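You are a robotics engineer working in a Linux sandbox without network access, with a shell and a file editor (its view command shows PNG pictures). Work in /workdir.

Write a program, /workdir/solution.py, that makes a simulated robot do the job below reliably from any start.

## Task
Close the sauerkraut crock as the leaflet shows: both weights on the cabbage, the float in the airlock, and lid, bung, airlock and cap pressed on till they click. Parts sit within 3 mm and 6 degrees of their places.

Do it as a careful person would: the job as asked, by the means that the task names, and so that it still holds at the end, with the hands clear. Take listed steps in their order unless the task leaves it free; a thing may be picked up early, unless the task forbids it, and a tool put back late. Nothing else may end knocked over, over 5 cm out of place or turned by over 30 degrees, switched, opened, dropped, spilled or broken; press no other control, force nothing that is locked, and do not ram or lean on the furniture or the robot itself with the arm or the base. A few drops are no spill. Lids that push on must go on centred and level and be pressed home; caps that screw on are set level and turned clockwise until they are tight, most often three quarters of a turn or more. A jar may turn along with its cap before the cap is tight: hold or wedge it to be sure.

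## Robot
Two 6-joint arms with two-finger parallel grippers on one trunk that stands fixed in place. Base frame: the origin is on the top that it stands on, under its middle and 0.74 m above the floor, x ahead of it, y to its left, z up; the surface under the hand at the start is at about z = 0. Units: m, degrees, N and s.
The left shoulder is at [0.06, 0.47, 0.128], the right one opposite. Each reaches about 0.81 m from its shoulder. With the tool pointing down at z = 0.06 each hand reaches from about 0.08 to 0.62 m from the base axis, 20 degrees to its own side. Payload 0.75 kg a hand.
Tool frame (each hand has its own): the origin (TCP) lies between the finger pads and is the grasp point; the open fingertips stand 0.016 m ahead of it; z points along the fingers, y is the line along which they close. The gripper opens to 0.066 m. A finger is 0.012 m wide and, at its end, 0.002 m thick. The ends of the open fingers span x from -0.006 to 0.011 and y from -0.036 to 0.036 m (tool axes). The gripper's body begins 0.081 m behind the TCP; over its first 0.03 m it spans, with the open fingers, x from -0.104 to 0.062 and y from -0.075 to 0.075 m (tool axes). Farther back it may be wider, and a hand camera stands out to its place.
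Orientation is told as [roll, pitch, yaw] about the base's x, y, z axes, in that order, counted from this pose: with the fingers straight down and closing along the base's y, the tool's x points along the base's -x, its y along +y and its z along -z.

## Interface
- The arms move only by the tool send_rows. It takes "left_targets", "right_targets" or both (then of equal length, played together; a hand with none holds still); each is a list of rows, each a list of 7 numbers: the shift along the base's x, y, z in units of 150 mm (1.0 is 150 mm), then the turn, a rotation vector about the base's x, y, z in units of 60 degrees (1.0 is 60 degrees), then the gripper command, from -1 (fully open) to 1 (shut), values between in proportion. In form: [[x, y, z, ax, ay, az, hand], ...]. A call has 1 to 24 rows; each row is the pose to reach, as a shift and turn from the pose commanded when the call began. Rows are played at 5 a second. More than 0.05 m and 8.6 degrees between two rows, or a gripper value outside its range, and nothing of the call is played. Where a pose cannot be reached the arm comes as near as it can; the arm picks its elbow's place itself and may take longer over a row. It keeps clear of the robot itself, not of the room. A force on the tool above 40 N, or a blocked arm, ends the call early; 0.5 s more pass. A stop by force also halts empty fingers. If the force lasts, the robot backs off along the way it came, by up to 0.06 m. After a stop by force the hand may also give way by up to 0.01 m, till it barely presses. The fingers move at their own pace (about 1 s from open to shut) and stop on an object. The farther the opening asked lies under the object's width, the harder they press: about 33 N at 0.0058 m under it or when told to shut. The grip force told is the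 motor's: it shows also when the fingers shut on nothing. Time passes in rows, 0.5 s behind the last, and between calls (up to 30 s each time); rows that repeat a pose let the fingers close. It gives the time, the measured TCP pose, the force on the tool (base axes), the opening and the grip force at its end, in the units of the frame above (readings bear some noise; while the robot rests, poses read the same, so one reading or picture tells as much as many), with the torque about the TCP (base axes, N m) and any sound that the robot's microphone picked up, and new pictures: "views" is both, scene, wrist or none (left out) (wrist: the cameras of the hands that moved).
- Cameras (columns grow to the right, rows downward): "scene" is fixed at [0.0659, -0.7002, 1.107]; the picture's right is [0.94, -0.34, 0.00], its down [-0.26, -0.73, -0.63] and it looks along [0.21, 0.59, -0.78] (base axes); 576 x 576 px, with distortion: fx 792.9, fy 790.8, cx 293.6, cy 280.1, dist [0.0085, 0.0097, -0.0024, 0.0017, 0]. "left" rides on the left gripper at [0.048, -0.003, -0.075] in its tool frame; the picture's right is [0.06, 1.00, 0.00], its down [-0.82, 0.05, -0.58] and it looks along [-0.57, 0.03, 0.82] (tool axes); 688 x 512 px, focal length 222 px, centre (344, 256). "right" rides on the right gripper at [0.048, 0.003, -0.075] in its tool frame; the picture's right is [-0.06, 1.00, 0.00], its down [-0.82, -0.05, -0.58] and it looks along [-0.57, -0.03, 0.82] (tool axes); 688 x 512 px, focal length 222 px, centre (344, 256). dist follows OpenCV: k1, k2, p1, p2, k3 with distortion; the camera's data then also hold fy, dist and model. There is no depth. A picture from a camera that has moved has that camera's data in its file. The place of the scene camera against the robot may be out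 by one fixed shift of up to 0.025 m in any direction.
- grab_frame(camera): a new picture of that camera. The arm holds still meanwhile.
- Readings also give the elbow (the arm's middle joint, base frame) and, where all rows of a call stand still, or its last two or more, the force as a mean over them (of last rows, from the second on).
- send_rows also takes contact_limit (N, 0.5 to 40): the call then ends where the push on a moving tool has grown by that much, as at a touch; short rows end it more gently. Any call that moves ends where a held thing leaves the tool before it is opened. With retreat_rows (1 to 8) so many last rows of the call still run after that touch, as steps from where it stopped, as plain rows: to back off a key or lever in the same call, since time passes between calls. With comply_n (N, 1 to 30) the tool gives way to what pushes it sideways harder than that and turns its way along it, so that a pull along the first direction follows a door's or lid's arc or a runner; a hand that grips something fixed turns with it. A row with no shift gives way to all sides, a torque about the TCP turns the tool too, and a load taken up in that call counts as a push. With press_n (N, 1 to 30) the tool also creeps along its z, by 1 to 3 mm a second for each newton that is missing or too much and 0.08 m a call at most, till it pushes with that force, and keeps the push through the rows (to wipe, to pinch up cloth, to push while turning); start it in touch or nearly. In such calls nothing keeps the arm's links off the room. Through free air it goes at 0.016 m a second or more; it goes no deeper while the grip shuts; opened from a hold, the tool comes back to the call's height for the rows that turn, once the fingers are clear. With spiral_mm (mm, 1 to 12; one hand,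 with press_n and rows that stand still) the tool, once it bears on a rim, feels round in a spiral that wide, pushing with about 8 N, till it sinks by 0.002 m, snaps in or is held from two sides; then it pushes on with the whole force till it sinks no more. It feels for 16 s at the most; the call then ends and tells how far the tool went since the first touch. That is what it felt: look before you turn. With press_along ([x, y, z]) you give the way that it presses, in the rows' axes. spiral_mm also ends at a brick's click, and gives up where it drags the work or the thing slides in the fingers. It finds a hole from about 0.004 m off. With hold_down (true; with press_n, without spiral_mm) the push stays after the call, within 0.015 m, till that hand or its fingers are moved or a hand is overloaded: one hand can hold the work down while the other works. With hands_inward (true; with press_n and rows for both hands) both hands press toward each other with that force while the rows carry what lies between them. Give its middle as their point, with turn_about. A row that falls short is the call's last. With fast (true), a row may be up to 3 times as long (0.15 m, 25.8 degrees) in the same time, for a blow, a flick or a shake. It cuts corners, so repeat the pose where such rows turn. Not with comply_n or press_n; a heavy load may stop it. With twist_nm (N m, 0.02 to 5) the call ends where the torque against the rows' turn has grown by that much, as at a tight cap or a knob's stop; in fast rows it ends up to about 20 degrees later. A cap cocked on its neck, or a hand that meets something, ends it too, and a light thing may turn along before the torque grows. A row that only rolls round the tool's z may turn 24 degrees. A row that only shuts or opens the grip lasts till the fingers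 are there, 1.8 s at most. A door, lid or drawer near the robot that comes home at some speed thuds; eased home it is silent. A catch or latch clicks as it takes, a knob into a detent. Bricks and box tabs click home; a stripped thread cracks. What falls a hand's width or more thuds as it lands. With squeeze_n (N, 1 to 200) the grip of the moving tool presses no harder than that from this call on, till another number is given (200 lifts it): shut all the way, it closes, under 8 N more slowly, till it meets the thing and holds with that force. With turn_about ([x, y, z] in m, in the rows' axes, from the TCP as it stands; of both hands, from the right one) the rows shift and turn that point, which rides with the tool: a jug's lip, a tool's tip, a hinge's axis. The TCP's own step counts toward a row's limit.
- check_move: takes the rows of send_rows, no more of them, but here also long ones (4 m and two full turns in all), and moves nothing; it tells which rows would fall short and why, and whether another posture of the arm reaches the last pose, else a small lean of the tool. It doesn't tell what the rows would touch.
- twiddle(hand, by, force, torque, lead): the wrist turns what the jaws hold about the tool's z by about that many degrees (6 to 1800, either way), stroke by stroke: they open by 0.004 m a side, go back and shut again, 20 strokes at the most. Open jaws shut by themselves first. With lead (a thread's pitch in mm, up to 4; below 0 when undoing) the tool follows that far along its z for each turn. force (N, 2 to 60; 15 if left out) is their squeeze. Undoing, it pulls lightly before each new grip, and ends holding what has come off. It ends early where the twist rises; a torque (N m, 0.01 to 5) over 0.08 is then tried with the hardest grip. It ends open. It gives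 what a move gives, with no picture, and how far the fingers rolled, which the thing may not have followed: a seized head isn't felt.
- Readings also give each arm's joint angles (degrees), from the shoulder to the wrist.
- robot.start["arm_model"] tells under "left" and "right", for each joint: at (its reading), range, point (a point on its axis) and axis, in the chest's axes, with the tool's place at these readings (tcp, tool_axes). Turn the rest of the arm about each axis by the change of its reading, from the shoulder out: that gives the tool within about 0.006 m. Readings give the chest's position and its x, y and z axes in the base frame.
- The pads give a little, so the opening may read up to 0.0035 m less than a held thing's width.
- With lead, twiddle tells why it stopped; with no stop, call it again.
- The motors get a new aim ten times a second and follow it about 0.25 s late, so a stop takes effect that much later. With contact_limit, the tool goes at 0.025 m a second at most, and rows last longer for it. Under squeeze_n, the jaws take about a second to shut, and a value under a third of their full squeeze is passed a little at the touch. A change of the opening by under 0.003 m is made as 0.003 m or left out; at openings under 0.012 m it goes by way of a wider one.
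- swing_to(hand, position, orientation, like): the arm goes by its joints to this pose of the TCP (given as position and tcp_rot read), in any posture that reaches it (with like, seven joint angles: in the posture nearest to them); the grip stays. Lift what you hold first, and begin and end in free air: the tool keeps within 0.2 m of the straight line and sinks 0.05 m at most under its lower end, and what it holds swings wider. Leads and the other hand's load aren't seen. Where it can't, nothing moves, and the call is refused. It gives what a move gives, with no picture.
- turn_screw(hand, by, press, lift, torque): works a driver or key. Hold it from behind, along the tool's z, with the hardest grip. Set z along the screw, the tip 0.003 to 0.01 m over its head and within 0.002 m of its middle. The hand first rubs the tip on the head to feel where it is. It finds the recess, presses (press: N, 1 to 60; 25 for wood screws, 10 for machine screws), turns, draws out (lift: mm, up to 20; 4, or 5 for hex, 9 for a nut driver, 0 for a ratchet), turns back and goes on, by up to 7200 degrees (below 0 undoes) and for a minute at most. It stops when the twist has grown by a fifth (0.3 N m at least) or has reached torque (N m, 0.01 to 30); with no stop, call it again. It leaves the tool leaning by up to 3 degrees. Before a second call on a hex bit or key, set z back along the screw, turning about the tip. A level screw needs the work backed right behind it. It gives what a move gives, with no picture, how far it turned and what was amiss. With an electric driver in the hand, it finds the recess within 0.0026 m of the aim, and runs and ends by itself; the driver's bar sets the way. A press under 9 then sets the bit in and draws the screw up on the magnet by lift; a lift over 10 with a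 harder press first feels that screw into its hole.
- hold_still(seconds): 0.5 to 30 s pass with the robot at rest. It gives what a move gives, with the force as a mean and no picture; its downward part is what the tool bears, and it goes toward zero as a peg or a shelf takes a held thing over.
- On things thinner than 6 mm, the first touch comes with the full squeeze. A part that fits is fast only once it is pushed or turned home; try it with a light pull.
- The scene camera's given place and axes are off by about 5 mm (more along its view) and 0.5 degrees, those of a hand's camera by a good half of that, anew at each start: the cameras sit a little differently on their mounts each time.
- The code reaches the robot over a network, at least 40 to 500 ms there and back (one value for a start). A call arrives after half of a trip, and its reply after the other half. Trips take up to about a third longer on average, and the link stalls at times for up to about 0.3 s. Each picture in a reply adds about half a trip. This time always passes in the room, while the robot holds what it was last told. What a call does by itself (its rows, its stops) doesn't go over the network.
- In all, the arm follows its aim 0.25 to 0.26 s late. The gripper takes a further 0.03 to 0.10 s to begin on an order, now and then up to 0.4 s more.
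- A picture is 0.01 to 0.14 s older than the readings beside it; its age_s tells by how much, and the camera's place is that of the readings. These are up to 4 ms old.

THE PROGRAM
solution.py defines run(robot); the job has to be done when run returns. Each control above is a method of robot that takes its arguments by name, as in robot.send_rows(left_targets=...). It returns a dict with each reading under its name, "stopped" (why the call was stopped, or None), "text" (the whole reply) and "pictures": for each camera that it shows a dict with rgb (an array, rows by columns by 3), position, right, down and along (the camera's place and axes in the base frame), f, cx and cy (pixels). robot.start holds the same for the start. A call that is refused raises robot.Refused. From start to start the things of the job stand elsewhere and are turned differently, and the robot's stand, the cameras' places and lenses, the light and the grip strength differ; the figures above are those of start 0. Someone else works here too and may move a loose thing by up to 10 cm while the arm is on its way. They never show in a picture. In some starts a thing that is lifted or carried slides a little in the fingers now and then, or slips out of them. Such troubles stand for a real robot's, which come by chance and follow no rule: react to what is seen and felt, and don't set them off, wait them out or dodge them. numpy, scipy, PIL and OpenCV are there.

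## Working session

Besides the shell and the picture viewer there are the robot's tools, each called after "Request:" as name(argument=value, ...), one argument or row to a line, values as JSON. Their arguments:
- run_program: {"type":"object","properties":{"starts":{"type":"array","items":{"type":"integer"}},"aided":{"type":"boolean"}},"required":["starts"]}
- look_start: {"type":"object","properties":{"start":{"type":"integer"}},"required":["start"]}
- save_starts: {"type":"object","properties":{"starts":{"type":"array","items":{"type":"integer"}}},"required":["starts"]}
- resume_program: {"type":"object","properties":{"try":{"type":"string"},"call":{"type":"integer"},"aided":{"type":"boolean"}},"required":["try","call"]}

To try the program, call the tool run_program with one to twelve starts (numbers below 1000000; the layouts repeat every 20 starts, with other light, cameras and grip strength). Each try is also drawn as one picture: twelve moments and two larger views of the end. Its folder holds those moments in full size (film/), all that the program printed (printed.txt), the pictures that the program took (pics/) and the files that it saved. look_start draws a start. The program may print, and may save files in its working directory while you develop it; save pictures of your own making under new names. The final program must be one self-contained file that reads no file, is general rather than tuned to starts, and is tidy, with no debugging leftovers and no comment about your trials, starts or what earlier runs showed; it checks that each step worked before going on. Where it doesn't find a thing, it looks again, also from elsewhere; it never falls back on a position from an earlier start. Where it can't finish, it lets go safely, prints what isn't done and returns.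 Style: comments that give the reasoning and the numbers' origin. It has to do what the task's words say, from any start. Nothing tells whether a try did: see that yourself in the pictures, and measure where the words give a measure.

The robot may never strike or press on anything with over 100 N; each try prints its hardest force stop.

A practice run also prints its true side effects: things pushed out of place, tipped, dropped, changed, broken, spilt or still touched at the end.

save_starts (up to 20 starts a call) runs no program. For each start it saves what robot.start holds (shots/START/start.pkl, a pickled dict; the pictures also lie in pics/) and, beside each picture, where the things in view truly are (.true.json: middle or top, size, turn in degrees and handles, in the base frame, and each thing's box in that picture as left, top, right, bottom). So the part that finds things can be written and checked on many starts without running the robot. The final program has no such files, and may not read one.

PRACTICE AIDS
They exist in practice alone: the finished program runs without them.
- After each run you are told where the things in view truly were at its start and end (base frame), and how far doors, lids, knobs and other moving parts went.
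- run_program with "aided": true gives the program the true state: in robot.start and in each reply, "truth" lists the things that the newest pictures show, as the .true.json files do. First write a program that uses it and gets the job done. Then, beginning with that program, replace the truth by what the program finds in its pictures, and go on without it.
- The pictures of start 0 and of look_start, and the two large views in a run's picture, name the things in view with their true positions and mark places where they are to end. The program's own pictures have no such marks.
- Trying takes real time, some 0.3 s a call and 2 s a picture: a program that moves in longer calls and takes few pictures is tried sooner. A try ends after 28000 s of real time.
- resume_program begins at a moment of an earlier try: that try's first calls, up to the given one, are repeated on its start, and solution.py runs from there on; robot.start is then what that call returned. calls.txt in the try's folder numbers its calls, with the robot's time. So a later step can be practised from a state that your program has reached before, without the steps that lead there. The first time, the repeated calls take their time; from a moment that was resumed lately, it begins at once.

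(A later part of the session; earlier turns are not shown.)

```bash
cd /workdir/dev; cat src/40_world.py src/50_arm.py
```

```text
# ---------------------------------------------------------------------------
# What is known of the room.  The readings are off by degrees, mostly through
# fixed zero errors of the joints, so these errors and the parts' places are
# solved for together, from all sightings at once.
# ---------------------------------------------------------------------------
# Spreads of an arm's unknowns: six joint zeros, the camera's seat, the shoulder's place.
ARM_SPREAD = np.r_[np.array([0.6, 0.6, 0.6, 3, 3, 3]) * DEG, [1.5 * MM] * 3, [0.4 * DEG] * 3, [2 * MM] * 3]
UNKNOWNS = {"left": np.arange(15), "right": np.arange(15, 30)}
# What that model leaves unexplained in a sighting.
SIGHTING_FLOOR = np.diag(np.repeat([0.3 * MM, 0.1 * DEG], 3) ** 2)
# Pixels by which blur moves a whole outline in or out, so that the part seems nearer or farther.
BLUR = 0.3
# How far a part may be from where it was found or put: (shifts, turns) along the base's axes.
FOUND = ((0.03, 0.03, 0.3 * MM), (0.2 * DEG, 0.2 * DEG, 20 * DEG))
NUDGED = ((4 * MM, 4 * MM, 0.3 * MM), (0.2 * DEG, 0.2 * DEG, 5 * DEG))
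ASKEW = ((4 * MM, 4 * MM, 6 * MM), (6 * DEG, 6 * DEG, 6 * DEG))
# Share of a model's edge points that have to lie on edges of the picture.
GOOD_SUPPORT = 0.6
CELL = 0.01
TABLE = np.moveaxis(np.mgrid[-0.1:0.9:CELL, -0.75:0.75:CELL, 0:1], 0, -1)[:, :, 0]
# The arms' stands reach this far to the sides; beyond them there may be a wall.
SIDE_ROOM = 0.585
LEVELS = np.arange(CELL / 2, 0.4, CELL)
# How much the table's shades vary with its grain and the light.
SHADE_SPREAD = np.array([0.03, 0.05, 0.4])


def convincing(result):
    return result is not None and result.seen > 12 and result.support > GOOD_SUPPORT


class Part:
    """A thing of the job, with the sightings of it since it last moved."""

    def __init__(self, shape, pose, spread):
        self.shape = shape
        self.restart(pose, spread)

    def restart(self, pose, spread):
        self.pose = self.anchor = pose
        self.level = spread is not ASKEW  # whether it is known to lie flat
        self.prior = belief(pose, shift(self.middle), *spread)
        self.sightings = []

    @property
    def middle(self):
        return carry(self.pose, self.shape.middle)


class World:
    def __init__(self):
        self.parts = []
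        self.past = []  # earlier places of parts, whose sightings still calibrate the arms
        self.errors = np.zeros(30)
        self.covariance = np.diag(np.tile(ARM_SPREAD, 2) ** 2)
        self.seat = dict(CAMERA_MOUNT)  # each camera against its own fingers
        self.seat_support = dict.fromkeys(SIDES, 0.0)
        self.tints = {side: [] for side in SIDES}
        self.cell_shades = []  # for each picture that went into the map
        self.bare = np.zeros(TABLE.shape[:2], bool)
        self.room = np.ones(self.bare.shape + LEVELS.shape)
        self.walls = -SIDE_ROOM, SIDE_ROOM

    def flange(self, side, q):
        errors = self.errors[UNKNOWNS[side]]
        return shift(errors[12:]) @ forward(side, q + errors[:6])

    def camera(self, side, q):
        return self.flange(side, q) @ from_twist(self.errors[UNKNOWNS[side]][6:12]) @ self.seat[side]

    def tool(self, side, q):
        """Where the fingers' frame truly is at these readings."""
        return self.camera(side, q) @ inv(self.seat[side])

    def joints(self, side, tool):
        """The readings at which the fingers' frame is at these poses, and the arm's span there."""
        errors = self.errors[UNKNOWNS[side]]
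        q, span = inverse(side, shift(-errors[12:]) @ tool @ inv(from_twist(errors[6:12])), FULL_REACH - 0.02)
        return q - errors[:6], span

    def balls(self, side, q, gap):
        return arm_balls(side, q + self.errors[UNKNOWNS[side]][:6], gap)

    def levers(self, side, q, pose):
        """How each of the arm's unknowns moves what it sees at this pose, in that pose's axes."""
        point, flange = pose[..., :3, 3], self.flange(side, q)
        axes = flange[..., :3, :3]
        swung = np.cross(axes, (point - flange[..., :3, 3])[..., None], axis=-2)
        joints = jacobian(side, q + self.errors[UNKNOWNS[side]][:6], point)
        shifts = np.concatenate([joints[..., :3, :], axes, swung, np.eye(3) + 0 * axes], -1)
        turns = np.concatenate([joints[..., 3:, :], 0 * axes, axes, 0 * axes], -1)
        back = np.swapaxes(pose[..., :3, :3], -1, -2)
        return np.concatenate([back @ shifts, back @ turns], -2)

    def solve(self):
        """Least squares over all sightings, with less and less weight on those that disagree."""
        parts = self.parts + self.past
        own = 30 + np.arange(6 * len(parts)).reshape(-1, 6)
        for tolerance in (1e5, 1e3, 100, 25, 25):
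            normal = np.zeros((30 + own.size,) * 2)
            gradient = np.r_[self.errors / np.tile(ARM_SPREAD, 2) ** 2, np.zeros(own.size)]
            normal[:30, :30] = np.diag(np.tile(ARM_SPREAD, 2) ** -2)
            for part, index in zip(parts, own):
                normal[np.ix_(index, index)] = part.prior
                gradient[index] = part.prior @ to_twist(inv(part.anchor) @ part.pose)
            for side in SIDES:
                records = [(index, part.pose, *sighting[1:]) for part, index in zip(parts, own)
                           for sighting in part.sightings if sighting[0] == side]
                if not records:
                    continue
                index, pose, q, seen, weight = map(np.array, zip(*records))
                miss = to_twist(inv(pose) @ self.camera(side, q) @ seen)
                weight = weight / (1 + np.einsum("ni,nij,nj->n", miss, weight, miss) / tolerance)[:, None, None]
                rows = np.zeros((len(miss), 6, len(gradient)))
                rows[:, :, UNKNOWNS[side]] = self.levers(side, q, pose)
                rows[np.arange(len(miss))[:, None], np.arange(6), index] = -1
                weighted = (weight @ rows).reshape(-1, len(gradient))
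                normal += rows.reshape(weighted.shape).T @ weighted
                gradient += weighted.T @ miss.ravel()
            self.covariance = inv(normal)
            step = -self.covariance @ gradient
            self.errors += step[:30]
            for part, index in zip(parts, own):
                part.pose = part.pose @ from_twist(step[index])

    def doubt(self, side, q, part):
        """Covariance of where the part should appear to this camera, in the part's axes."""
        index = np.r_[UNKNOWNS[side], 30 + 6 * self.parts.index(part) + np.arange(6)]
        rows = np.c_[self.levers(side, q, part.pose), -np.eye(6)]
        return rows @ self.covariance[np.ix_(index, index)] @ rows.T

    def add(self, part):
        self.parts.append(part)
        self.solve()
        return part

    def remove(self, part):
        """The part is in a hand now, or gone."""
        if len(part.sightings) > 1:
            self.past.append(copy.copy(part))
        self.parts.remove(part)
        self.solve()

    def move(self, part, pose, spread):
        self.remove(part)
        part.restart(pose, spread)
        self.add(part)

    def record(self, view, part, result):
        seen = inv(view.pose) @ result.unbiased
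        ray = part.shape.middle - inv(seen)[:3, 3]
        farther = np.r_[ray * BLUR * norm(ray) / (view.focal * part.shape.radius), 0, 0, 0]
        floor = SIGHTING_FLOOR + np.outer(farther, farther)
        weight = np.linalg.solve(np.eye(6) + result.information @ floor, result.information)
        part.sightings.append((view.side, view.q, seen, weight))

    def aim(self, view):
        view.pose, view.tool = self.camera(view.side, view.q), self.tool(view.side, view.q)
        if self.tints[view.side]:
            view.tint = np.median(self.tints[view.side], axis=0)

    def find_fingers(self, view):
        """Seat the camera against the open fingers; it may be off by up to 9 mm, most along its view."""
        self.aim(view)
        guesses = view.pose @ inv(CAMERA_MOUNT[view.side]) @ shift(
            np.array(list(itertools.product((-4, 0, 4), (-4, 0, 4), (-7, -2, 2, 7)))) * MM)
        results = [fit(view, Fingers(view.gap), guess, belief(guess, guess, 4 * MM, 0.3 * DEG), None, slide=8)
                   for guess in guesses]
        best = max(filter(None, results), key=lambda result: result.support, default=None)
        if best and best.support > max(0.8, self.seat_support[view.side]):
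            self.seat[view.side], self.seat_support[view.side] = inv(best.pose) @ view.pose, best.support
        self.aim(view)

    def learn_tint(self, view):
        """The table's colour: the commonest one in the space that the arms work in."""
        pixels, depth = view.project(TABLE[20:65, 25:125].reshape(-1, 3))
        pixels = pixels[(depth > 0) & ~view.sample(view.masked, pixels, True)]
        shades = view.shades()[0][tuple(np.rint(pixels).astype(int).T[::-1])]
        if len(shades) > 300:
            tint = np.median(shades, axis=0)
            for _ in range(4):
                tint = np.average(shades, 0, np.exp(-norm((shades - tint) / SHADE_SPREAD, axis=1) ** 2) + 1e-9)
            self.tints[view.side].append(tint)

    def things(self, view, but=None):
        """All that may hide a part in this view, as (shape, pose)."""
        return [(part.shape, part.pose) for part in self.parts if part is not but] + view.carried

    def track(self, view, part, spread=None):
        """Fit a part where it is believed to be, or within a further spread of that; None if it isn't there."""
        doubt = self.doubt(view.side, view.q, part) + 6 * SIGHTING_FLOOR
        if spread:
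            doubt += inv(belief(part.pose, shift(part.middle), *spread))
        slide = 2.5 * np.sqrt(np.linalg.eigvalsh(doubt[:3, :3])[-1]) * view.focal / norm(part.middle - view.pose[:3, 3])
        others = self.things(view, but=part)
        near = fit(view, part.shape, part.pose, inv(doubt), others, 3)
        far = fit(view, part.shape, part.pose, inv(doubt), others, min(slide, 25)) if slide > 5 else None
        # A shadow's border can pass for an edge, so a fit farther off has to be clearly better.
        if convincing(far) and not (convincing(near) and near.support > far.support - 0.05):
            return far
        return near if convincing(near) else None

    def update(self, view, parts):
        """Record those of the parts that show where they are believed to be, and return their fits."""
        results = {part: self.track(view, part) for part in parts}
        for part, result in results.items():
            if result:
                self.record(view, part, result)
        self.solve()
        self.aim(view)
        return results

    def check_stem(self, views, part):
        """But for its stem a lying airlock looks the same either way round.  Returns whether it had to be turned."""
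        turned = end_for_end(part.pose, BARREL)
        wrong = sum(stem_evidence(view, turned) - stem_evidence(view, part.pose) for view in views) > 3
        if wrong:
            part.restart(turned, NUDGED)
            self.solve()
        return wrong

    def discover(self, views, shape, rests, askew=False):
        """Places where these views show such a part, other than the known ones; the best attested first.

        Each is a list of (merit, view, Fit), again the best first."""
        finds = []
        for view in views:
            self.aim(view)
            tilt = np.sqrt(np.trace(self.covariance[np.ix_(*[UNKNOWNS[view.side][3:5]] * 2)]))
            slack = (0.012, 12 * DEG) if askew else (2 * MM + 0.2 * tilt, 0.5 * DEG + tilt)
            results = detect(view, shape, rests, self.things(view), slack)
            finds += [(merit, view, result) for merit, result in results]
        places = []
        for find in sorted(finds, key=lambda each: -each[0]):
            middle = carry(find[2].pose, shape.middle)
            if self.room_at(middle * [1, 1, 0]) < -shape.radius - CELL:
                continue  # a picture on the leaflet, say
            if middle[2] > CABBAGE and any(norm((part.middle - middle)[:2]) > CROCK.radius
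                                           for part in self.parts if part.shape.name == CROCK.name):
                continue  # only the crock could hold it up so high
            if any(part.shape.distance(carry(inv(part.pose), middle)) < -3 * MM
                   or (part.shape is shape and norm(part.middle - middle) < 0.025) for part in self.parts):
                continue
            for place in places:
                if norm(carry(place[0][2].pose, shape.middle) - middle) < 0.02 + 0.4 * shape.radius:
                    place.append(find)
                    break
            else:
                places.append([find])
        # A merit of 2 is a perfect match; look-alikes get about 1.3.
        return sorted(places, key=lambda place: -sum(max(merit - 1.3, 0.01) ** 2 for merit, _, _ in place))

    def map_table(self, views):
        """Work out the room over the table, from how often each of its cells shows the table's colour."""
        for view in views:
            self.aim(view)
            pixels, depth = view.project(TABLE)
            covered = view.masked.copy()
            for shape, pose in self.things(view):
                covered |= view.silhouette(shape.pieces, pose)
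            covered = cv2.dilate(covered.astype(np.uint8), np.ones((9, 9))) > 0
            self.cell_shades.append(view.sample(cv2.blur(view.shades()[0], (3, 3)), pixels, 0) - view.tint)
            self.cell_shades[-1][(depth < 0.05) | view.sample(covered, pixels, True)] = np.nan
        shades = np.ma.masked_invalid(self.cell_shades)
        low, high = np.array(COLOURS["table"]).T
        share = ((shades > low) & (shades < high)).all(-1).mean(0).filled(np.nan)
        # Clear glass makes the table behind it a little greener and darker.
        red, green, light = np.moveaxis(np.ma.median(shades, axis=0).filled(0), -1, 0)
        glass = ndimage.binary_opening((green - red > 0.045) & (light < -0.2), np.ones((3, 3)))
        self.bare = (share > 0.3) & ~glass
        self.find_walls(shades)
        taken = ndimage.binary_opening((share <= 0.3) | glass, np.ones((2, 2)))
        patches = ndimage.label(taken)[0]
        # A tall thing hides much table behind it, so a small patch is a low thing (3 cm), or a part that
        # was found later.  A large one rises from there as steeply as the leaflet, and a jar is 17 cm high.
        large = taken & (np.bincount(patches.ravel())[patches] > 100)
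        large = ndimage.minimum_filter(ndimage.maximum_filter(large, 5), 5)
        for part in self.parts:
            under = patches[norm(TABLE - part.middle * [1, 1, 0], axis=-1) < CELL]
            taken &= large | ~np.isin(patches, under)
        heights = np.maximum(0.03 * (taken | large) + 2 * CELL * ndimage.distance_transform_edt(large), 0.17 * glass)
        solid = LEVELS < heights[..., None]
        if solid.any():
            outside, inside = (ndimage.distance_transform_edt(each) - 0.5 for each in (~solid, solid))
            self.room = np.where(solid, -inside, outside) * CELL

    def find_walls(self, shades):
        """A wall may have the table's colour, so one is assumed at each of the table's side edges.

        Such an edge shows as a step in the shades that all views agree on, all along the table."""
        steps = np.ma.median((shades[:, 30:65, 2:] - shades[:, 30:65, :-2]) / SHADE_SPREAD, axis=(0, 1))
        steps, places = norm(steps.filled(0), axis=1), TABLE[0, 1:-1, 1]
        edges = [out * places[np.argmax(steps * (out * places > SIDE_ROOM - 0.03))] for out in (-1, 1)]
        self.walls = np.maximum(edges, SIDE_ROOM) * [-1, 1]

    def room_at(self, points):
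        """How far points are from the things that are no parts of the job."""
        index = np.moveaxis((points - TABLE[0, 0] - Z * LEVELS[0]) / CELL, -1, 0)
        room = ndimage.map_coordinates(self.room, index.reshape(3, -1), order=1, mode="nearest")
        return room.reshape(index.shape[1:])


# ---------------------------------------------------------------------------
# Moving.
# ---------------------------------------------------------------------------
class Setback(Exception):
    """A step went wrong in a way that another attempt may mend."""


# The longest row: a little under the interface's 0.05 m and 8.6 degrees.
ROW = np.array([0.042, 7.2 * DEG])
ROW_UNITS = np.repeat([0.15, 60 * DEG], 3)
# N m for each radian that a joint is held back from its aim, from the torque readings under a push.
STIFFNESS = np.array([60, 230, 250, 22, 80, 12])
# How far each joint sags for each metre of lever at the hand's middle: by the arm's own
# weight, and with a weight or the lid in the fingers.  At long reach that comes to 2 or 3 cm.
SAG, LOADED_SAG = np.array([[0, 2.6, 1.5, 7, 3, 0], [0, 3.2, 2.1, 12, 6, 0]]) * DEG
FULL_SQUEEZE = 200  # the interface's number for no limit
FORCE_STOP = 40  # N at which the robot ends a call
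# What counts as the same miss in a fine move: sideways, in height, in tilt and in turn.
FINE = np.array([0.3 * MM, 0.3 * MM, MM, DEG, DEG, 0.5 * DEG])


def dead_band(q):
    """How far friction lets each joint rest behind its aim: half the motion lost when it turns back.

    The shoulder's grows with its load, that is with the wrist's reach.  The wrist joints run freely."""
    reach = norm(links("left", q)[3][..., :2, 3] - SHOULDER["left"][:2], axis=-1)
    return (np.array([0.26, 0.05, 0.45, 0, 0, 0]) + 1.45 * reach[..., None] * np.eye(6)[1]) * DEG


def length_of(twist):
    """How far a twist shifts, and how far it turns."""
    return np.stack([norm(twist[..., :3], axis=-1), norm(twist[..., 3:], axis=-1)], -1)


def densely(path, step):
    """Joint angles along straight legs through the path, at most a step apart."""
    legs = [np.linspace(start, end, 2 + int(abs(end - start).max() / step))[1:] for start, end in zip(path, path[1:])]
    return np.vstack([path[0], *legs])


class Arm:
    def __init__(self, robot, world, side):
        self.robot, self.world, self.side = robot, world, side
        self.offsets = []  # of the camera's reading from the tool's, which has a small fixed error
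        self.read(robot.start)
        self.load = None  # the part in the fingers
        self.width = 0.0  # how wide it is between them
        self.in_hand = None  # its pose in the tool frame
        self.aim = self.q + self.sag(self.q)  # the joint angles that the motors are aiming at
        self.lead = np.zeros(6)  # how far friction keeps them behind that, by the way that they last moved
        self.grip = -1.0
        self.clicks = 0
        self.popped = False  # whether a push fit was heard to come apart

    def read(self, reply):
        turned = Rotation.from_euler("xyz", reply[self.side + "_tcp_rot"], degrees=True).as_matrix()
        self.reading = axes_pose(turned, reply[self.side + "_position"]) @ TOOL_DOWN
        offset = np.median(self.offsets, axis=0) if self.offsets else np.zeros(6)
        self.q = inverse(self.side, nudged(self.reading, offset))[0]
        self.gap = reply[self.side + "_finger_gap"]
        self.force = np.array(reply[self.side + "_force"])

    @property
    def tool(self):
        return self.world.tool(self.side, self.q)

    def sag(self, q):
        middle = (forward(self.side, q) @ shift(-Z * HAND_LENGTH / 2))[..., :3, 3]
        heavy = self.load and self.load.shape in (WEIGHT, LID)
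        return jacobian(self.side, q, middle)[..., 2, :] * (LOADED_SAG if heavy else SAG)

    def send(self, aims, **options):
        """Play joint aims as rows.  Returns why the robot stopped early, if it did."""
        for first in range(0, len(aims), 24):
            batch = np.array(aims[first:first + 24])
            rows = between(forward(self.side, self.aim), forward(self.side, batch)) / ROW_UNITS
            rows = np.c_[rows, np.full(len(rows), self.grip)]
            try:
                reply = self.robot.send_rows(**{self.side + "_targets": rows.tolist()}, views="none", **options)
            except self.robot.Refused as refusal:
                raise Setback(f"a move of the {self.side} arm was refused: {refusal}") from refusal
            self.read(reply)
            heard = str(reply.get("heard"))
            self.clicks += "snap" in heard or "click" in heard
            self.popped |= "pop" in heard
            for aim, band in zip(batch, dead_band(batch)):
                self.aim, self.lead = aim, np.clip(self.lead + aim - self.aim, -band, band)
            # After a stop, or a row that fell short, the robot counts from where the tool is.
            if reply["stopped"] or "out of reach" in reply["text"]:
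                self.aim, self.lead = self.q, np.zeros(6)
                return reply["stopped"] or "out of reach"
        return None

    def off_walls(self, path):
        """The path with the upper arm leant back no farther than the walls allow; the forearm keeps its slope."""
        sideways = np.sin(path[:, 0])
        room = abs(np.where(sideways > 0, *self.world.walls) - SHOULDER[self.side][1]) - ELBOW_BACK[1]
        limit = np.arcsin(room / np.maximum(ELBOW_BACK[0] * abs(sideways), room))
        return path + np.outer(np.maximum(-limit - path[:, 1], 0), [0, 1, -1, 0, 0, 0])

    def follow(self, path, pace=1.0, rest=1):
        """Move through free air along a path of joint angles, easing in and out, at this share of the top speed."""
        path = self.off_walls(densely([self.q, *path], 0.25 * DEG))
        leads = [self.lead]
        for step, band in zip(np.diff(path, axis=0), dead_band(path[1:])):
            leads.append(np.clip(leads[-1] + 5 * step, -band, band))
        aims = np.vstack([self.aim, (path + leads + self.sag(path))[1:]])
        poses = forward(self.side, aims)
        progress = np.r_[0, np.cumsum((length_of(between(poses[:-1], poses[1:])) / ROW).max(1) + 1e-9)]
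        share = np.linspace(0, 1, 2 + int(1.5 * progress[-1] / pace))[1:]
        marks = np.r_[3 * share**2 - 2 * share**3, np.ones(rest)] * progress[-1]
        stopped = self.send(np.stack([np.interp(marks, progress, joint) for joint in aims.T], 1))
        if stopped and "blocked" in stopped:
            # A few degrees back along the way take the arm off what it has met.
            self.send(aims[abs(path - self.q).max(1).argmin()::-8][:4])
        if stopped:
            raise Setback(f"the {self.side} arm was stopped: {stopped}")
        # Counting from where the arm has got to keeps the errors of these estimates from adding up.
        self.aim = self.q + self.lead + self.sag(self.q)

    def glide(self, tool, pace=0.3):
        """Move straight to a pose through free air; it lands within some millimetres."""
        step = between(self.tool, tool)
        shares = np.linspace(0, 1, 2 + int((length_of(step) / [0.01, 3 * DEG]).max()))[1:]
        path = self.world.joints(self.side, nudged(self.tool, np.outer(shares, step)))[0]
        self.follow(np.clip(path, Q_LOW - 5 * DEG, Q_HIGH + 3 * DEG), pace)

    def rise(self, height):
        self.glide(raised(self.tool, height))

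    def levers(self, spot):
        return jacobian(self.side, self.q + self.world.errors[UNKNOWNS[self.side]][:6], carry(self.tool, spot))

    def lower(self, tool, spot, within=MM, step=7 * MM):
        """Come down to a pose in short steps, with a spot of the tool frame kept right over its place.

        The three big joints stick by millimetres whenever they turn back, so each keeps to its way
        unless it is far out, and the wrist mends the rest.  It ends early where the hand stops
        following, at about 10 N.  Returns how high the spot still is."""
        stalls, behind = 0, 0.0
        for _ in range(8 + int(length_of(between(self.tool, tool))[0] / step)):
            miss = between(self.tool @ shift(spot), tool @ shift(spot))
            height, aside, levers = -miss[2], norm(miss[:2]), self.levers(spot)
            if (aside < within and height < MM) or (stalls > 1 and behind > min(9 * MM, 2 * height)):
                break
            way = np.linalg.solve(levers, miss)
            far = abs(way) > (0.3 if height > 9 * MM else 0.9) * DEG
            lead = np.sign(np.where(far | (self.lead == 0), way, self.lead)) * dead_band(self.q)
            # Less than the whole rest is asked for, since a joint that breaks loose adds to it.
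            drop = min(step, height if height < 3 * MM else 0.7 * height)
            if aside > within + 0.2 * height or (lead * self.lead < 0).any():
                drop = min(drop, 0.2 * height)
            wanted = np.r_[0.8 * miss[:2], -drop, 0.5 * miss[3:]]
            bounds = np.where(lead > 0, 0, -4 * DEG), np.where(lead < 0, 0, 4 * DEG)
            change = lsq_linear(np.vstack([levers / FINE[:, None], np.eye(6) / (4 * DEG)]),
                                np.r_[wanted / FINE, np.zeros(6)], bounds).x
            if self.send([self.aim + change + lead - self.lead] * 3):
                break
            asked, sunk = -levers[2] @ change, height + between(self.tool @ shift(spot), tool @ shift(spot))[2]
            behind = max(0, behind + asked - sunk)
            stalls = stalls + 1 if sunk < 0.3 * asked or asked < 0.5 * MM < behind else 0
        return -between(self.tool @ shift(spot), tool @ shift(spot))[2]

    def press(self, spot, travel, shove=False):
        """Push straight down at a spot, harder and harder, until something clicks.  Returns whether it did.

        Each joint's aim runs ahead by just what makes it bear its share, so the hand neither
        tips nor pushes sideways.  The push ends if the spot sinks by more than this travel.
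        The force reading includes friction, so the robot's stop can come too soon for a stiff
        fit; a shove adds the last 15 N in a single row, which the stop is too slow to prevent."""
        clicks, start, height = self.clicks, self.aim, carry(self.tool, spot)[2]
        down = np.linalg.solve(self.levers(spot), -np.eye(6)[2])
        per_newton = -self.levers(spot)[2] / STIFFNESS
        stopped, sunk = None, 0.0
        for force in np.arange(5, 60, 4):
            aim = start + sunk * down + force * per_newton
            stopped = self.send([(self.aim + aim) / 2, aim, aim])
            sunk = np.clip(height - carry(self.tool, spot)[2], sunk, sunk + 6 * MM)
            if stopped or self.clicks > clicks or sunk > travel:
                break
            if norm(self.force) > FORCE_STOP - 6:
                stopped = self.send([aim + 15 * per_newton] * 3) if shove else None
                break
        if not stopped:
            self.send(np.linspace(self.aim, start + sunk * down, 7)[1:])
        return self.clicks > clicks

    def set_gap(self, gap, squeeze=FULL_SQUEEZE):
        """Open or shut the fingers to this gap; at 0 they grip with the squeeze given."""
        self.grip = float(np.clip(1 - 2 * gap / OPEN_GAP, -1, 1))
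        self.send([self.aim] * 5, squeeze_n=squeeze)
```

```bash
cd /workdir/dev; sed -n 1,290p src/70_job.py
```

```text
# ---------------------------------------------------------------------------
# The job.
# ---------------------------------------------------------------------------
# The leaflet's order.  For each part: the height of the mouth that it goes into, and the heights of
# its lower end when the fingers let go and when it is in place.  They follow from the parts' sizes.
# The fingers don't fit into the airlock, so they let the float go with their tips 5 mm over its rim.
# For a part that has to click, push is the gap and the height at which the fingertips can press on it:
# beside the lid's collar, around the bung's hole, just inside the airlock's rim, on top of the cap.
Step = namedtuple("Step", "shape mouth release seat push")
STEPS = [Step(shape, *np.multiply(heights, MM), push and tuple(np.multiply(push, MM))) for shape, heights, push in [
    (WEIGHT, (135, 98, 98), None), (WEIGHT, (135, 98, 98), None), (LID, (135, 127, 127), (66, 147)),
    (BUNG, (163, 149, 149), (22, 175)), (CUP, (175, 153, 153), (18, 222)), (FLOAT, (230, 209, 189), None),
    (CAP, (230, 217, 217), (12, 233))]]
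LID_STEP, LID_TOP, TUBE_TOP = STEPS[2], 147 * MM, 222 * MM
# Where to try, along and across the camera's view, if a part catches on an edge.  The
# fits have 1 to 1.5 mm of play, and a picture tells the distance least well.
PROBES = np.array([(0, 0), (2.2, 0), (-2.2, 0), (0, 2.2), (0, -2.2)]) * MM
# Poses of the left hand for a look round, as (x, y, z, heading, lean); the right hand's
# are their mirror images.  They cover the table and turn every wrist joint.
SURVEY = [(0.27, 0.21, 0.28, -15, 12), (0.38, 0.2, 0.27, -125, 0), (0.22, 0.1, 0.28, 35, -10),
          (0.36, 0.22, 0.27, 110, 8), (0.34, 0.3, 0.28, -95, 20)]
CLEAR_HEIGHT = 0.28  # with the TCP this high the fingers are over the closed crock
# A plan that costs more than this has the arm at a limit or the hand close to something.
AWKWARD = 10
# How many moves a step may take, and how often the same setback may come.
ATTEMPTS, REPEATS = 24, 5


class Missing(Setback):
    """A part has to be looked for afresh."""

    def __init__(self, part, why="isn't where it was"):
        super().__init__(f"the {part.shape.name} {why}")
        self.part = part


class Job:
    def __init__(self, robot):
        self.robot = robot
        self.world = World()
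        self.arms = [Arm(robot, self.world, side) for side in SIDES]
        self.planner = Planner(self.world, self.arms)
        self.crock = Part(CROCK, shift(0.35 * X), FOUND)  # its shape grows by all that has clicked onto it
        self.fitted = []  # the parts of the steps that are done
        self.last_seen = {}  # where to begin looking for a shape that is missing
        self.rounds = Counter()  # how often each arm has looked round
        self.view = None  # the latest
        self.chosen = None  # the pose that the part in hand was taken for
        self.setback = None  # the last one, until the hands are clear of it

    # -- looking ------------------------------------------------------------

    def view_of(self, arm, picture):
        view = View(arm.side, picture, arm.gap)
        arm.q = view.q
        arm.offsets.append(between(arm.reading, view.read_tool))
        if self.world.seat_support[arm.side] < 0.95 and arm.grip == -1 and not arm.load:
            self.world.find_fingers(view)
        self.world.aim(view)
        other = self.planner.other(arm)
        view.mask_robot(*self.world.balls(other.side, other.q, other.gap))
        view.carried = [(each.load.shape, each.tool @ each.in_hand) for each in self.arms if each.load]
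        self.view = view
        return view

    def picture(self, arm):
        return self.view_of(arm, self.robot.grab_frame(camera=arm.side)["pictures"][arm.side])

    def pictures_from(self, arm, poses):
        """A picture from each pose, or from a little above it where something tall is in the way."""
        views = []
        for pose in poses:
            tools = shift(np.outer(np.arange(0.03 if arm.load else 0, 0.1, 0.01), Z)) @ pose
            q = np.clip(self.world.joints(arm.side, tools)[0], Q_LOW, Q_HIGH)
            room = self.planner.clearance(arm, q, arm.gap, self.planner.parked(self.planner.other(arm)))
            free = (room > 5 * MM) & (self.planner.room_for(tools[:, :3, 3]) > HOVER)
            if free.any():
                self.go_to(arm, tools[free.argmax()])
                views.append(self.picture(arm))
        return views

    def look_round(self, arm):
        """Pictures of the whole table, from other places each time; the arm ends parked."""
        out, rounds = np.sign(SHOULDER[arm.side][1]), self.rounds[arm]
        self.rounds[arm] += 1
        aside = shift(carry(turn(2, 100 * DEG * rounds), 0.04 * X * min(rounds, 1)))
        views = self.pictures_from(arm, [aside @ aimed([x, out * y, z], out * heading * DEG, lean * DEG)
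                                         for x, y, z, heading, lean in SURVEY])
        self.park(arm)
        return views + [self.picture(arm)]

    def look_over(self, arm, place):
        """Pictures of a place and its surroundings, with the fingers hiding a different side in each."""
        way = (place - SHOULDER[arm.side])[:2]
        position = np.r_[SHOULDER[arm.side][:2] + way * np.clip(norm(way), 0.3, 0.42) / norm(way), 0.28]
        pose = aimed(position, np.arctan2(way[1], way[0]), np.clip(2 * (norm(way) - 0.4), 0, 0.5))
        return self.pictures_from(arm, pose @ turn(2, np.array([-50, 50]) * DEG))

    def survey(self):
        """Find the parts, calibrate both arms on them and map the rest of the table."""
        world = self.world
        views = [self.view_of(arm, self.robot.start["pictures"][arm.side]) for arm in self.arms]
        for arm in self.arms:
            self.park(arm)
        for arm in self.arms:
            views += self.look_round(arm)
        for view in views:
            world.learn_tint(view)
        # The big parts come first: with the arms calibrated on them the small ones are told more surely.
        for shape in (CROCK, LID, WEIGHT, WEIGHT, CAP, BUNG, FLOAT, CUP):
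            for place in world.discover(views, shape, RESTS[shape][:1])[:1]:
                part = world.add(Part(shape, levelled(shape, place[0][2].pose, RESTS[shape]), FOUND))
                for _, view, result in place if shape in (CROCK, LID) else place[:1]:
                    world.record(view, part, result)
                world.solve()
                if shape is CUP:
                    world.check_stem(views, part)
        # Now that all is known roughly, each sighting is made again from a close guess.
        for view in views:
            world.aim(view)
            for part in world.parts:
                part.sightings = [sighting for sighting in part.sightings if sighting[1] is not view.q]
            world.update(view, world.parts)
        world.map_table(views)
        self.crock = next((part for part in world.parts if part.shape is CROCK), self.crock)

    def search(self, shape, rests, last):
        """Find a part afresh: around the pose in which it was last seen, then all over the table.

        It may rest in one of the given ways or, after a fall, askew on something else."""
        world, views, near = self.world, [], last[:3, 3]
        arms = sorted(self.arms, key=lambda arm: norm(near - SHOULDER[arm.side]) + bool(arm.load))
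        for thorough, arm in itertools.product((False, True), arms):
            views += self.look_round(arm) if thorough else self.look_over(arm, near)
            finds = [(place[0][0] - 0.1 * askew, askew, place[0][2].pose) for askew in (False, True)
                     for place in world.discover(views, shape, rests, askew)[:1]]
            # It may also be just where it was, and have been hidden or badly lit.
            prior = belief(last, shift(near), *NUDGED)
            stayed = [fit(view, shape, last, prior, world.things(view), 4) for view in views]
            finds += [(1 + result.support, False, result.pose) for result in filter(convincing, stayed)]
            merit, askew, pose = max(finds, key=lambda find: find[0], default=(0, False, None))
            # A doubtful match will do only when the whole table has shown nothing better.
            if merit > (1.5 if thorough and arm is arms[1] else 1.7):
                part = Part(shape, pose, ASKEW) if askew else Part(shape, levelled(shape, pose, rests), FOUND)
                world.add(part)
                if shape is CUP and lies(part.pose):
                    world.check_stem(views, part)
                for view in views:
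                    world.aim(view)
                    world.update(view, [part])
                # A look-alike or a picture of the part doesn't stay in place from one view to the next.
                if len(part.sightings) > 1:
                    world.map_table(views)
                    return part
                world.remove(part)
        raise Setback(f"the {shape.name} is nowhere to be seen")

    def find_crock(self):
        """Once the lid is on, the crock is known by that."""
        shape, height = (LID, LID_STEP.seat) if len(self.fitted) > 2 else (CROCK, 0.0)
        found = self.search(shape, [raised(RESTS[shape][0], height)], self.on_axis(height))
        self.world.remove(found)
        self.relocate(self.world.add(self.crock), found.pose)

    def relocate(self, part, pose):
        """Believe a part to be at a new pose.  What lies in the crock goes with it."""
        if not part.level:
            return self.world.move(part, pose, ASKEW)
        pose = levelled(part.shape, pose, [part.anchor])
        if part is self.crock:
            for inside in set(self.fitted) & set(self.world.parts):
                self.relocate(inside, shift((pose - part.pose)[:3, 3]) @ inside.pose)
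        self.world.move(part, pose, NUDGED)

    def refit_load(self, arm, view):
        """See how the part lies in the fingers now: it may have slid down or swung between the pads."""
        if arm.gap < arm.width / 2:
            raise Setback(f"the {arm.load.shape.name} slipped out of the fingers")
        shape, held, pad = arm.load.shape, view.tool @ arm.in_hand, view.tool @ shift(PAD)
        best = fit(view, shape, held, belief(held, pad, 0.3 * MM, 0.15 * DEG), [], 3)
        # Some other pose nearly always fits a little better, so a slide has to be clearly more likely.
        merit = best.support + 0.15 if best else 0
        for sunk, swung in itertools.product((0, 3, 7, 12), (0, -8, 8)) if merit < 1 else []:
            guess = raised(pad @ turn(1, swung * DEG) @ inv(pad) @ held, -sunk * MM)
            prior = belief(guess, pad, np.array([2, 1, 2]) * MM, np.array([1, 3, 2]) * DEG)
            result = fit(view, shape, guess, prior, [], 12)
            if result and result.support - 0.003 * (sunk + abs(swung)) > merit:
                best, merit = result, result.support - 0.003 * (sunk + abs(swung))
        if not best or best.support < 0.4:
            raise Setback(f"the {shape.name} doesn't show in the fingers")
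        arm.in_hand = inv(view.tool) @ best.pose
        view.carried = [(shape, best.pose)]
        return best

    def look(self, arm, *wanted):
        """Take a picture and bring everything in it up to date.  The wanted parts have to show."""
        world, view = self.world, self.picture(arm)
        if arm.load:
            self.refit_load(arm, view)
        for part in wanted:
            here, nearby = world.track(view, part), world.track(view, part, NUDGED if part.level else ASKEW)
            if nearby and nearby.support > (here.support + 0.08 if here else 0):
                self.relocate(part, nearby.pose)
        results = world.update(view, world.parts)
        for part in wanted:
            if not results[part]:
                raise Missing(part)
        return view

    # -- moving -------------------------------------------------------------

    def travel(self, arm, q):
        try:
            arm.follow(self.planner.route(arm, q), pace=0.8 if arm.load else 1.0, rest=2)
        except Setback:
            self.planner.shunned.append(self.world.tool(arm.side, q))
            raise

    def go_to(self, arm, tool):
        self.park(self.planner.other(arm))
        self.travel(arm, np.clip(self.world.joints(arm.side, tool)[0], Q_LOW, Q_HIGH))

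    def away(self, arm):
        return abs(arm.q - self.planner.parked(arm)).max() > 6 * DEG

    def park(self, arm):
        if self.away(arm):
            self.travel(arm, self.planner.parked(arm))

    # -- handling -----------------------------------------------------------

    def take(self, plan):
        arm, part, hold = plan.arm, plan.part, plan.hold
        arm.set_gap(hold.opening)
        self.go_to(arm, raised(part.pose @ plan.grasp, HOVER))
        view = self.look(arm, part)
        if part.shape is CUP and lies(part.pose) and self.world.check_stem([view], part):
            raise Setback("the airlock lies the other way round")
        arm.glide(raised(part.pose @ plan.grasp, 0.6 * HOVER))
        self.look(arm, part)
        if arm.lower(part.pose @ plan.grasp, PAD, step=9 * MM) > 3 * MM:
            raise Setback(f"the fingers met something beside the {part.shape.name}")
        arm.set_gap(0, hold.squeeze)
        if not 0.65 * hold.width < arm.gap < hold.width + 5 * MM:
            raise Missing(part)
        # The pads draw the part to their middle, but it still stands on its floor.
        view = self.picture(arm)
        drawn = self.world.track(view, part, NUDGED if part.level else ASKEW)
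        arm.load, arm.width, arm.in_hand = part, hold.width, inv(view.tool) @ (drawn.pose if drawn else part.pose)
        self.world.remove(part)
        arm.rise(HOVER)

    def best_goal(self, arm, goals, drop=6 * MM):
        """Of these poses for the load, and their turns about its axis, the one that the arm reaches best.

        A part that is held lower down than planned has to be let go higher up, by this drop at the most."""
        goals = (np.asarray(goals)[:, None] @ spins_of(arm.load.shape)).reshape(-1, 4, 4)
        for lift in np.arange(0, drop + MM, 2 * MM):
            costs = self.planner.effort(arm, raised(goals, lift) @ inv(arm.in_hand), arm.gap + RELEASE)
            if np.isfinite(costs.min()):
                return raised(goals[costs.argmin()], lift)
        return None

    def let_go(self, arm, slack=RELEASE):
        """Open the fingers a little, rise clear of the part, and open them wide."""
        arm.load = None
        arm.set_gap(arm.width + slack)
        if arm.gap < arm.width + slack - 2 * MM:
            # They have opened against something, and would pull it up with them.
            arm.set_gap(arm.gap - CRACK)
        arm.rise(0.045)
        arm.set_gap(OPEN_GAP)

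    def leave(self, arm, pose, spread, slack=RELEASE):
        """Let the load go, and see that it has come to rest at about this pose."""
        part = arm.load
        part.restart(pose, spread)
        self.world.add(part)
        self.let_go(arm, slack)
        self.look(arm, part)

    def set_aside(self, arm, places):
        shape, goal = arm.load.shape, self.best_goal(arm, places)
        if goal is None:
            raise Setback(f"there is no place to lay the {shape.name} down")
        self.go_to(arm, raised(goal, 0.03) @ inv(arm.in_hand))
        self.look(arm)
        if arm.lower(goal @ inv(arm.in_hand), carry(arm.in_hand, shape.middle), within=4 * MM, step=9 * MM) > 5 * MM:
```

```bash
cd /workdir/dev; sed -n 290,560p src/70_job.py
```

```text
        if arm.lower(goal @ inv(arm.in_hand), carry(arm.in_hand, shape.middle), within=4 * MM, step=9 * MM) > 5 * MM:
            raise Setback(f"the {shape.name} met something on its way down to the table")
        self.leave(arm, levelled(shape, arm.tool @ arm.in_hand, RESTS[shape]), NUDGED)

    # -- the leaflet's steps --------------------------------------------------

    def on_axis(self, height):
        return shift(carry(self.crock.pose, Z * height))

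    def goals_for(self, step):
        """The poses in which to let the part go.  The first weight may be turned any way; the second faces it."""
        if step.shape is not WEIGHT:
            return [self.on_axis(step.release)]
        if self.fitted:
            return [self.on_axis(step.release) @ turn(2, yaw_of(self.fitted[0].pose) + np.pi)]
        return self.on_axis(step.release) @ SPINS

    def loose(self, shape):
        return [part for part in self.world.parts if part.shape is shape and part not in self.fitted]

    def sits(self, part, step, within):
        """Whether a part lies within this distance of its place, and within the task's 6 degrees less a margin."""
        facing = step.shape is WEIGHT and self.fitted and part is not self.fitted[0]
        yaw = yaw_of(self.fitted[0].pose) + np.pi if facing else yaw_of(part.pose)
        miss = between(part.pose @ shift(part.shape.middle),
                       self.on_axis(step.seat) @ turn(2, yaw) @ shift(part.shape.middle))
        return (length_of(miss) < [within, 5 * DEG]).all()

    def plan_for(self, step):
        goals, parts = self.goals_for(step), self.loose(step.shape)
        # One that lies amiss in the crock is in the way of the other.
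        parts = [part for part in parts if part.middle[2] > CABBAGE][:1] or parts
        options = [self.planner.plans(part, HOLDS[step.shape], goals) for part in parts]
        if len(options) == 2:
            # The turn of the first weight has to suit the second too.
            costs = np.minimum([[plan.cost for plan in plans] for plans in options], 2 * AWKWARD)
            totals = 1.01 * costs + np.roll(costs[::-1], len(goals) // 2, axis=1)
            return sum(options, [])[totals.argmin()]
        return min(options[0], key=lambda plan: plan.cost)

    def vantage(self, arm, hover):
        """A pose beside this one from which the crock shows past the lid.  The hand tilts only if it has to."""
        ways, tilts = np.tile(SPINS[::3, :3, 0], (3, 1)), np.repeat([0, -25 * DEG, 25 * DEG], len(SPINS[::3]))
        tools = shift(0.18 * ways + np.outer(abs(np.sin(tilts)), Z) * LID.radius) @ hover @ turn(1, tilts)
        room = self.planner.room_for(carry(tools @ arm.in_hand, np.vstack(LID.pieces))).min(-1)
        costs = self.planner.effort(arm, tools, arm.gap) + 10 * abs(tilts) + 100 * (room < 0.025)
        view = copy.copy(self.view)
        for index, tool in enumerate(tools):
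            view.tool, view.pose = tool, tool @ self.world.seat[arm.side]
            costs[index] += 2000 / (1 + view.in_sight(CROCK, self.crock.pose, [(LID, tool @ arm.in_hand)]))
        return tools[costs.argmin()] if np.isfinite(costs.min()) else hover

    def wrong_end(self, arm):
        """Note that the load's closed end is down, and return the setback that this is."""
        arm.in_hand = end_for_end(arm.in_hand, arm.load.shape.middle)
        arm.load.pose = arm.tool @ arm.in_hand
        return Setback(f"the {arm.load.shape.name} is upside down")

    def insert(self, arm, step, goal):
        """Bring the load over its seat, lower it in and, if it is a push fit, press it home."""
        part, clicks, release = arm.load, arm.clicks, goal[2, 3] - self.crock.pose[2, 3]

        def over(height, aside=(0, 0)):
            """The tool's pose with the load at this height, and this far off the axis along the camera's view."""
            tool = self.on_axis(height) @ turn(2, yaw_of(goal)) @ inv(arm.in_hand)
            across = tool[:3, 1] * [1, 1, 0]
            return shift(aside[0] * np.cross(across, Z) + aside[1] * across) @ tool

        wanted = [self.crock]
        if step.shape is LID:
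            # The lid hides the crock once it is over it, so the last look at the crock is from beside it.
            self.go_to(arm, self.vantage(arm, over(step.mouth + 0.045)))
            self.look(arm, wanted.pop())
        self.go_to(arm, over(step.mouth + 0.04))
        self.look(arm, *wanted)
        # A weight passes the rim a little towards the crock's middle, where it has room to spare.
        inset = shift(-2 * MM * goal[:3, 1] * (step.shape is WEIGHT))
        entered = max(release + 2.5 * MM, step.mouth - 0.012)
        for probe in PROBES:
            arm.lower(inset @ over(step.mouth + 7 * MM, probe), arm.in_hand[:3, 3], step=9 * MM)
            self.look(arm, *wanted)
            foot = arm.in_hand[:3, 3]
            height = entered + arm.lower(inset @ over(entered, probe), foot)
            if height < step.mouth - 3 * MM:
                break
            arm.rise(0.025)
        else:
            if step.shape is CAP:
                raise self.wrong_end(arm)
            raise Setback(f"the {step.shape.name} keeps catching on an edge")
        # A loose part that has met something is pushed no further.
        if step.push or height < entered + 3 * MM:
            height = release + arm.lower(over(release, probe), foot, within=2 * MM if step.push else MM)
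        short = height - release
        if short > 4 * MM and not step.push:
            if step.shape is FLOAT and abs(height - TUBE_TOP) < 5 * MM:
                raise self.wrong_end(arm)  # only the open end goes over the airlock's inner tube
            raise Setback(f"the {step.shape.name} doesn't go all the way in")
        if step.push and arm.clicks == clicks:
            arm.set_gap(0)
            arm.press(PAD, short + 4 * MM)
        if step.push and arm.clicks > clicks:
            self.fasten(part, step)
            self.let_go(arm)
            self.look(arm, self.crock)
        else:
            # The float falls out of a crack; any wider, the fingers could wedge in the airlock's mouth.
            self.leave(arm, self.on_axis(step.seat) @ turn(2, yaw_of(goal)), ASKEW if step.push else NUDGED,
                       CRACK if step.shape is FLOAT else RELEASE)

    def push_home(self, part, step):
        """Press on a part with the fingertips, which can push harder than the pads can hold."""
        gap, height = step.push
        leans = np.arange(-40, 41, 10) * DEG
        # A leaning finger bears with a corner of its end.
        spots = FINGER_MIDDLE + FINGER_TIP * Z + np.outer(np.sign(leans) * PAD_ASIDE, X)
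        tools = self.on_axis(height) @ SPINS[:, None] @ aimed(np.zeros(3), 0, leans) @ shift(-spots)
        costs = np.array([self.planner.effort(arm, tools, gap, [self.crock, part]) for arm in self.arms])
        if not np.isfinite(costs.min()):
            raise Setback(f"neither hand can press on the {step.shape.name}")
        side, spin, lean = np.unravel_index(costs.argmin(), costs.shape)
        arm, grip = self.arms[side], inv(self.crock.pose) @ tools[spin, lean]
        arm.set_gap(OPEN_GAP)
        self.go_to(arm, raised(self.crock.pose @ grip, 0.04))
        self.look(arm, self.crock, part)
        arm.set_gap(gap)
        clicks = arm.clicks
        short = arm.lower(self.crock.pose @ grip, spots[lean])
        if arm.clicks == clicks and short < 0.01:
            arm.press(spots[lean], short + 6 * MM, shove=True)
        if arm.clicks == clicks:
            raise Setback(f"the {step.shape.name} doesn't click")
        self.world.remove(part)
        self.fasten(part, step)
        arm.rise(0.045)
        arm.set_gap(OPEN_GAP)
        self.look(arm, self.crock)

    def fasten(self, part, step):
        """A part that has clicked is one with the crock from now on, and what it covers can be forgotten."""
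        self.world.remove(self.crock)
        for covered in set(self.fitted) & set(self.world.parts):
            self.world.remove(covered)
        self.crock.shape = self.crock.shape.topped(part.shape, step.seat)
        self.crock.restart(levelled(self.crock.shape, self.crock.pose, [np.eye(4)]), NUDGED)
        self.world.add(self.crock)
        self.fitted.append(part)

    def find_all(self, step):
        """Make sure that the crock and the parts for this step are known."""
        if self.crock not in self.world.parts:
            self.find_crock()
        held = sum(bool(arm.load) for arm in self.arms)
        while len(self.loose(step.shape)) + held < STEPS[len(self.fitted):].count(step):
            floor = step.seat if step.shape in (WEIGHT, LID) else LID_TOP
            rests = [raised(rest, height) for height in (0, floor) for rest in RESTS[step.shape]
                     if not (upturned(rest) and step.shape in ALIKE_AT_BOTH_ENDS)]
            rests += [raised(resting(step.shape, UPRIGHT), height) for height in (step.seat, step.mouth)]
            self.search(step.shape, rests, self.last_seen.get(step.shape, self.on_axis(step.seat)))

    def fetch(self, step):
        """Take a part for this step; or, where that is awkward, first lay it somewhere better."""
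        goals, plan = self.goals_for(step), self.plan_for(step)
        relay = self.planner.relay(plan.part, goals) if plan.cost > AWKWARD else plan
        if not np.isfinite(min(plan.cost, relay.cost)):
            # More pictures may show that there is room after all.
            raise Missing(plan.part, "lies where neither hand can take it to its place")
        if relay.cost < plan.cost:
            self.take(relay)
            self.look(relay.arm)
            self.set_aside(relay.arm, [relay.goal])
        else:
            self.take(plan)
            self.chosen = plan.goal

    def attempt(self, step, tries):
        """Get one move further with a step, from whatever state things are in."""
        self.find_all(step)
        arm = next((arm for arm in self.arms if arm.load), None)
        if arm:
            self.look(arm)
            goals = [self.chosen] if step.shape is WEIGHT and not self.fitted else self.goals_for(step)
            goal = self.best_goal(arm, goals, min(6 * MM, step.mouth - step.release - 6 * MM))
            tries["insert"] += 1
            # After two goes in vain, a fresh grip may do better.
            if goal is None or tries["insert"] > 2:
                return self.set_aside(arm, self.planner.spare_places(arm.load))
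            return self.insert(arm, step, goal)
        tries["insert"] = 0
        for part in self.loose(step.shape):
            # A weight is laid again if it is near the task's 3 mm.  The others are centred by what they sit in.
            if self.sits(part, step, 2.6 * MM if step.shape is WEIGHT else 6 * MM):
                if not step.push:
                    return self.fitted.append(part)
                if tries["push"] < 2:
                    tries["push"] += 1
                    return self.push_home(part, step)
        tries["push"] = 0
        return self.fetch(step)

    def recover(self, setback):
        """Note what is missing, and get the hands clear of what went wrong."""
        if isinstance(setback, Missing) and setback.part in self.world.parts:
            self.last_seen[setback.part.shape] = setback.part.pose
            self.world.remove(setback.part)
        for arm in filter(self.away, self.arms):
            self.planner.shunned.append(arm.tool)
            arm.send([arm.aim] * 3)
            if arm.load and arm.gap < arm.width / 2:
                self.last_seen[arm.load.shape], arm.load = arm.tool @ arm.in_hand, None
            if not arm.load and arm.grip == 1:
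                arm.set_gap(arm.gap + RELEASE)
            arm.rise(np.clip(CLEAR_HEIGHT - arm.tool[2, 3], 0, 0.04))
            if not arm.load:
                arm.set_gap(OPEN_GAP)

    def persist(self, action, done, limit):
        """Repeat an action, recovering from its setbacks, until it is done or clearly in vain."""
        setbacks = Counter()
        for _ in range(limit):
            if done() or max(setbacks.values(), default=0) > REPEATS:
                break
            try:
                if self.setback:
                    self.recover(self.setback)
                self.setback = None
                action()
            except (Setback, ValueError) as setback:  # the latter from a fit that has run away
                print(f"Setback: {setback}")
                setbacks[str(setback)] += 1
                self.setback = setback
        return done()

    def withdraw(self):
        """Lay down what is still held, and park both hands."""
        for arm in self.arms:
            if arm.load:
                self.set_aside(arm, self.planner.spare_places(arm.load))
        for arm in self.arms:
            self.park(arm)

    def work(self):
        self.persist(self.survey, lambda: self.world.parts, 3)
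        for number, step in enumerate(STEPS):
            tries = Counter()
            if not self.persist(lambda: self.attempt(step, tries), lambda: len(self.fitted) > number, ATTEMPTS):
                break
        clear = self.persist(self.withdraw, lambda: not any(arm.load or self.away(arm) for arm in self.arms), 4)
        undone = [f"the {step.shape.name} isn't in its place" for step in STEPS[len(self.fitted):]]
        if any(arm.popped for arm in self.arms):
            undone.append("a part that had clicked has come off again")
        if not clear:
            undone.append("the hands aren't empty and clear")
        print(f"Not done: {'; '.join(undone)}." if undone else "The crock is closed.")


def run(robot):
    Job(robot).work()
```

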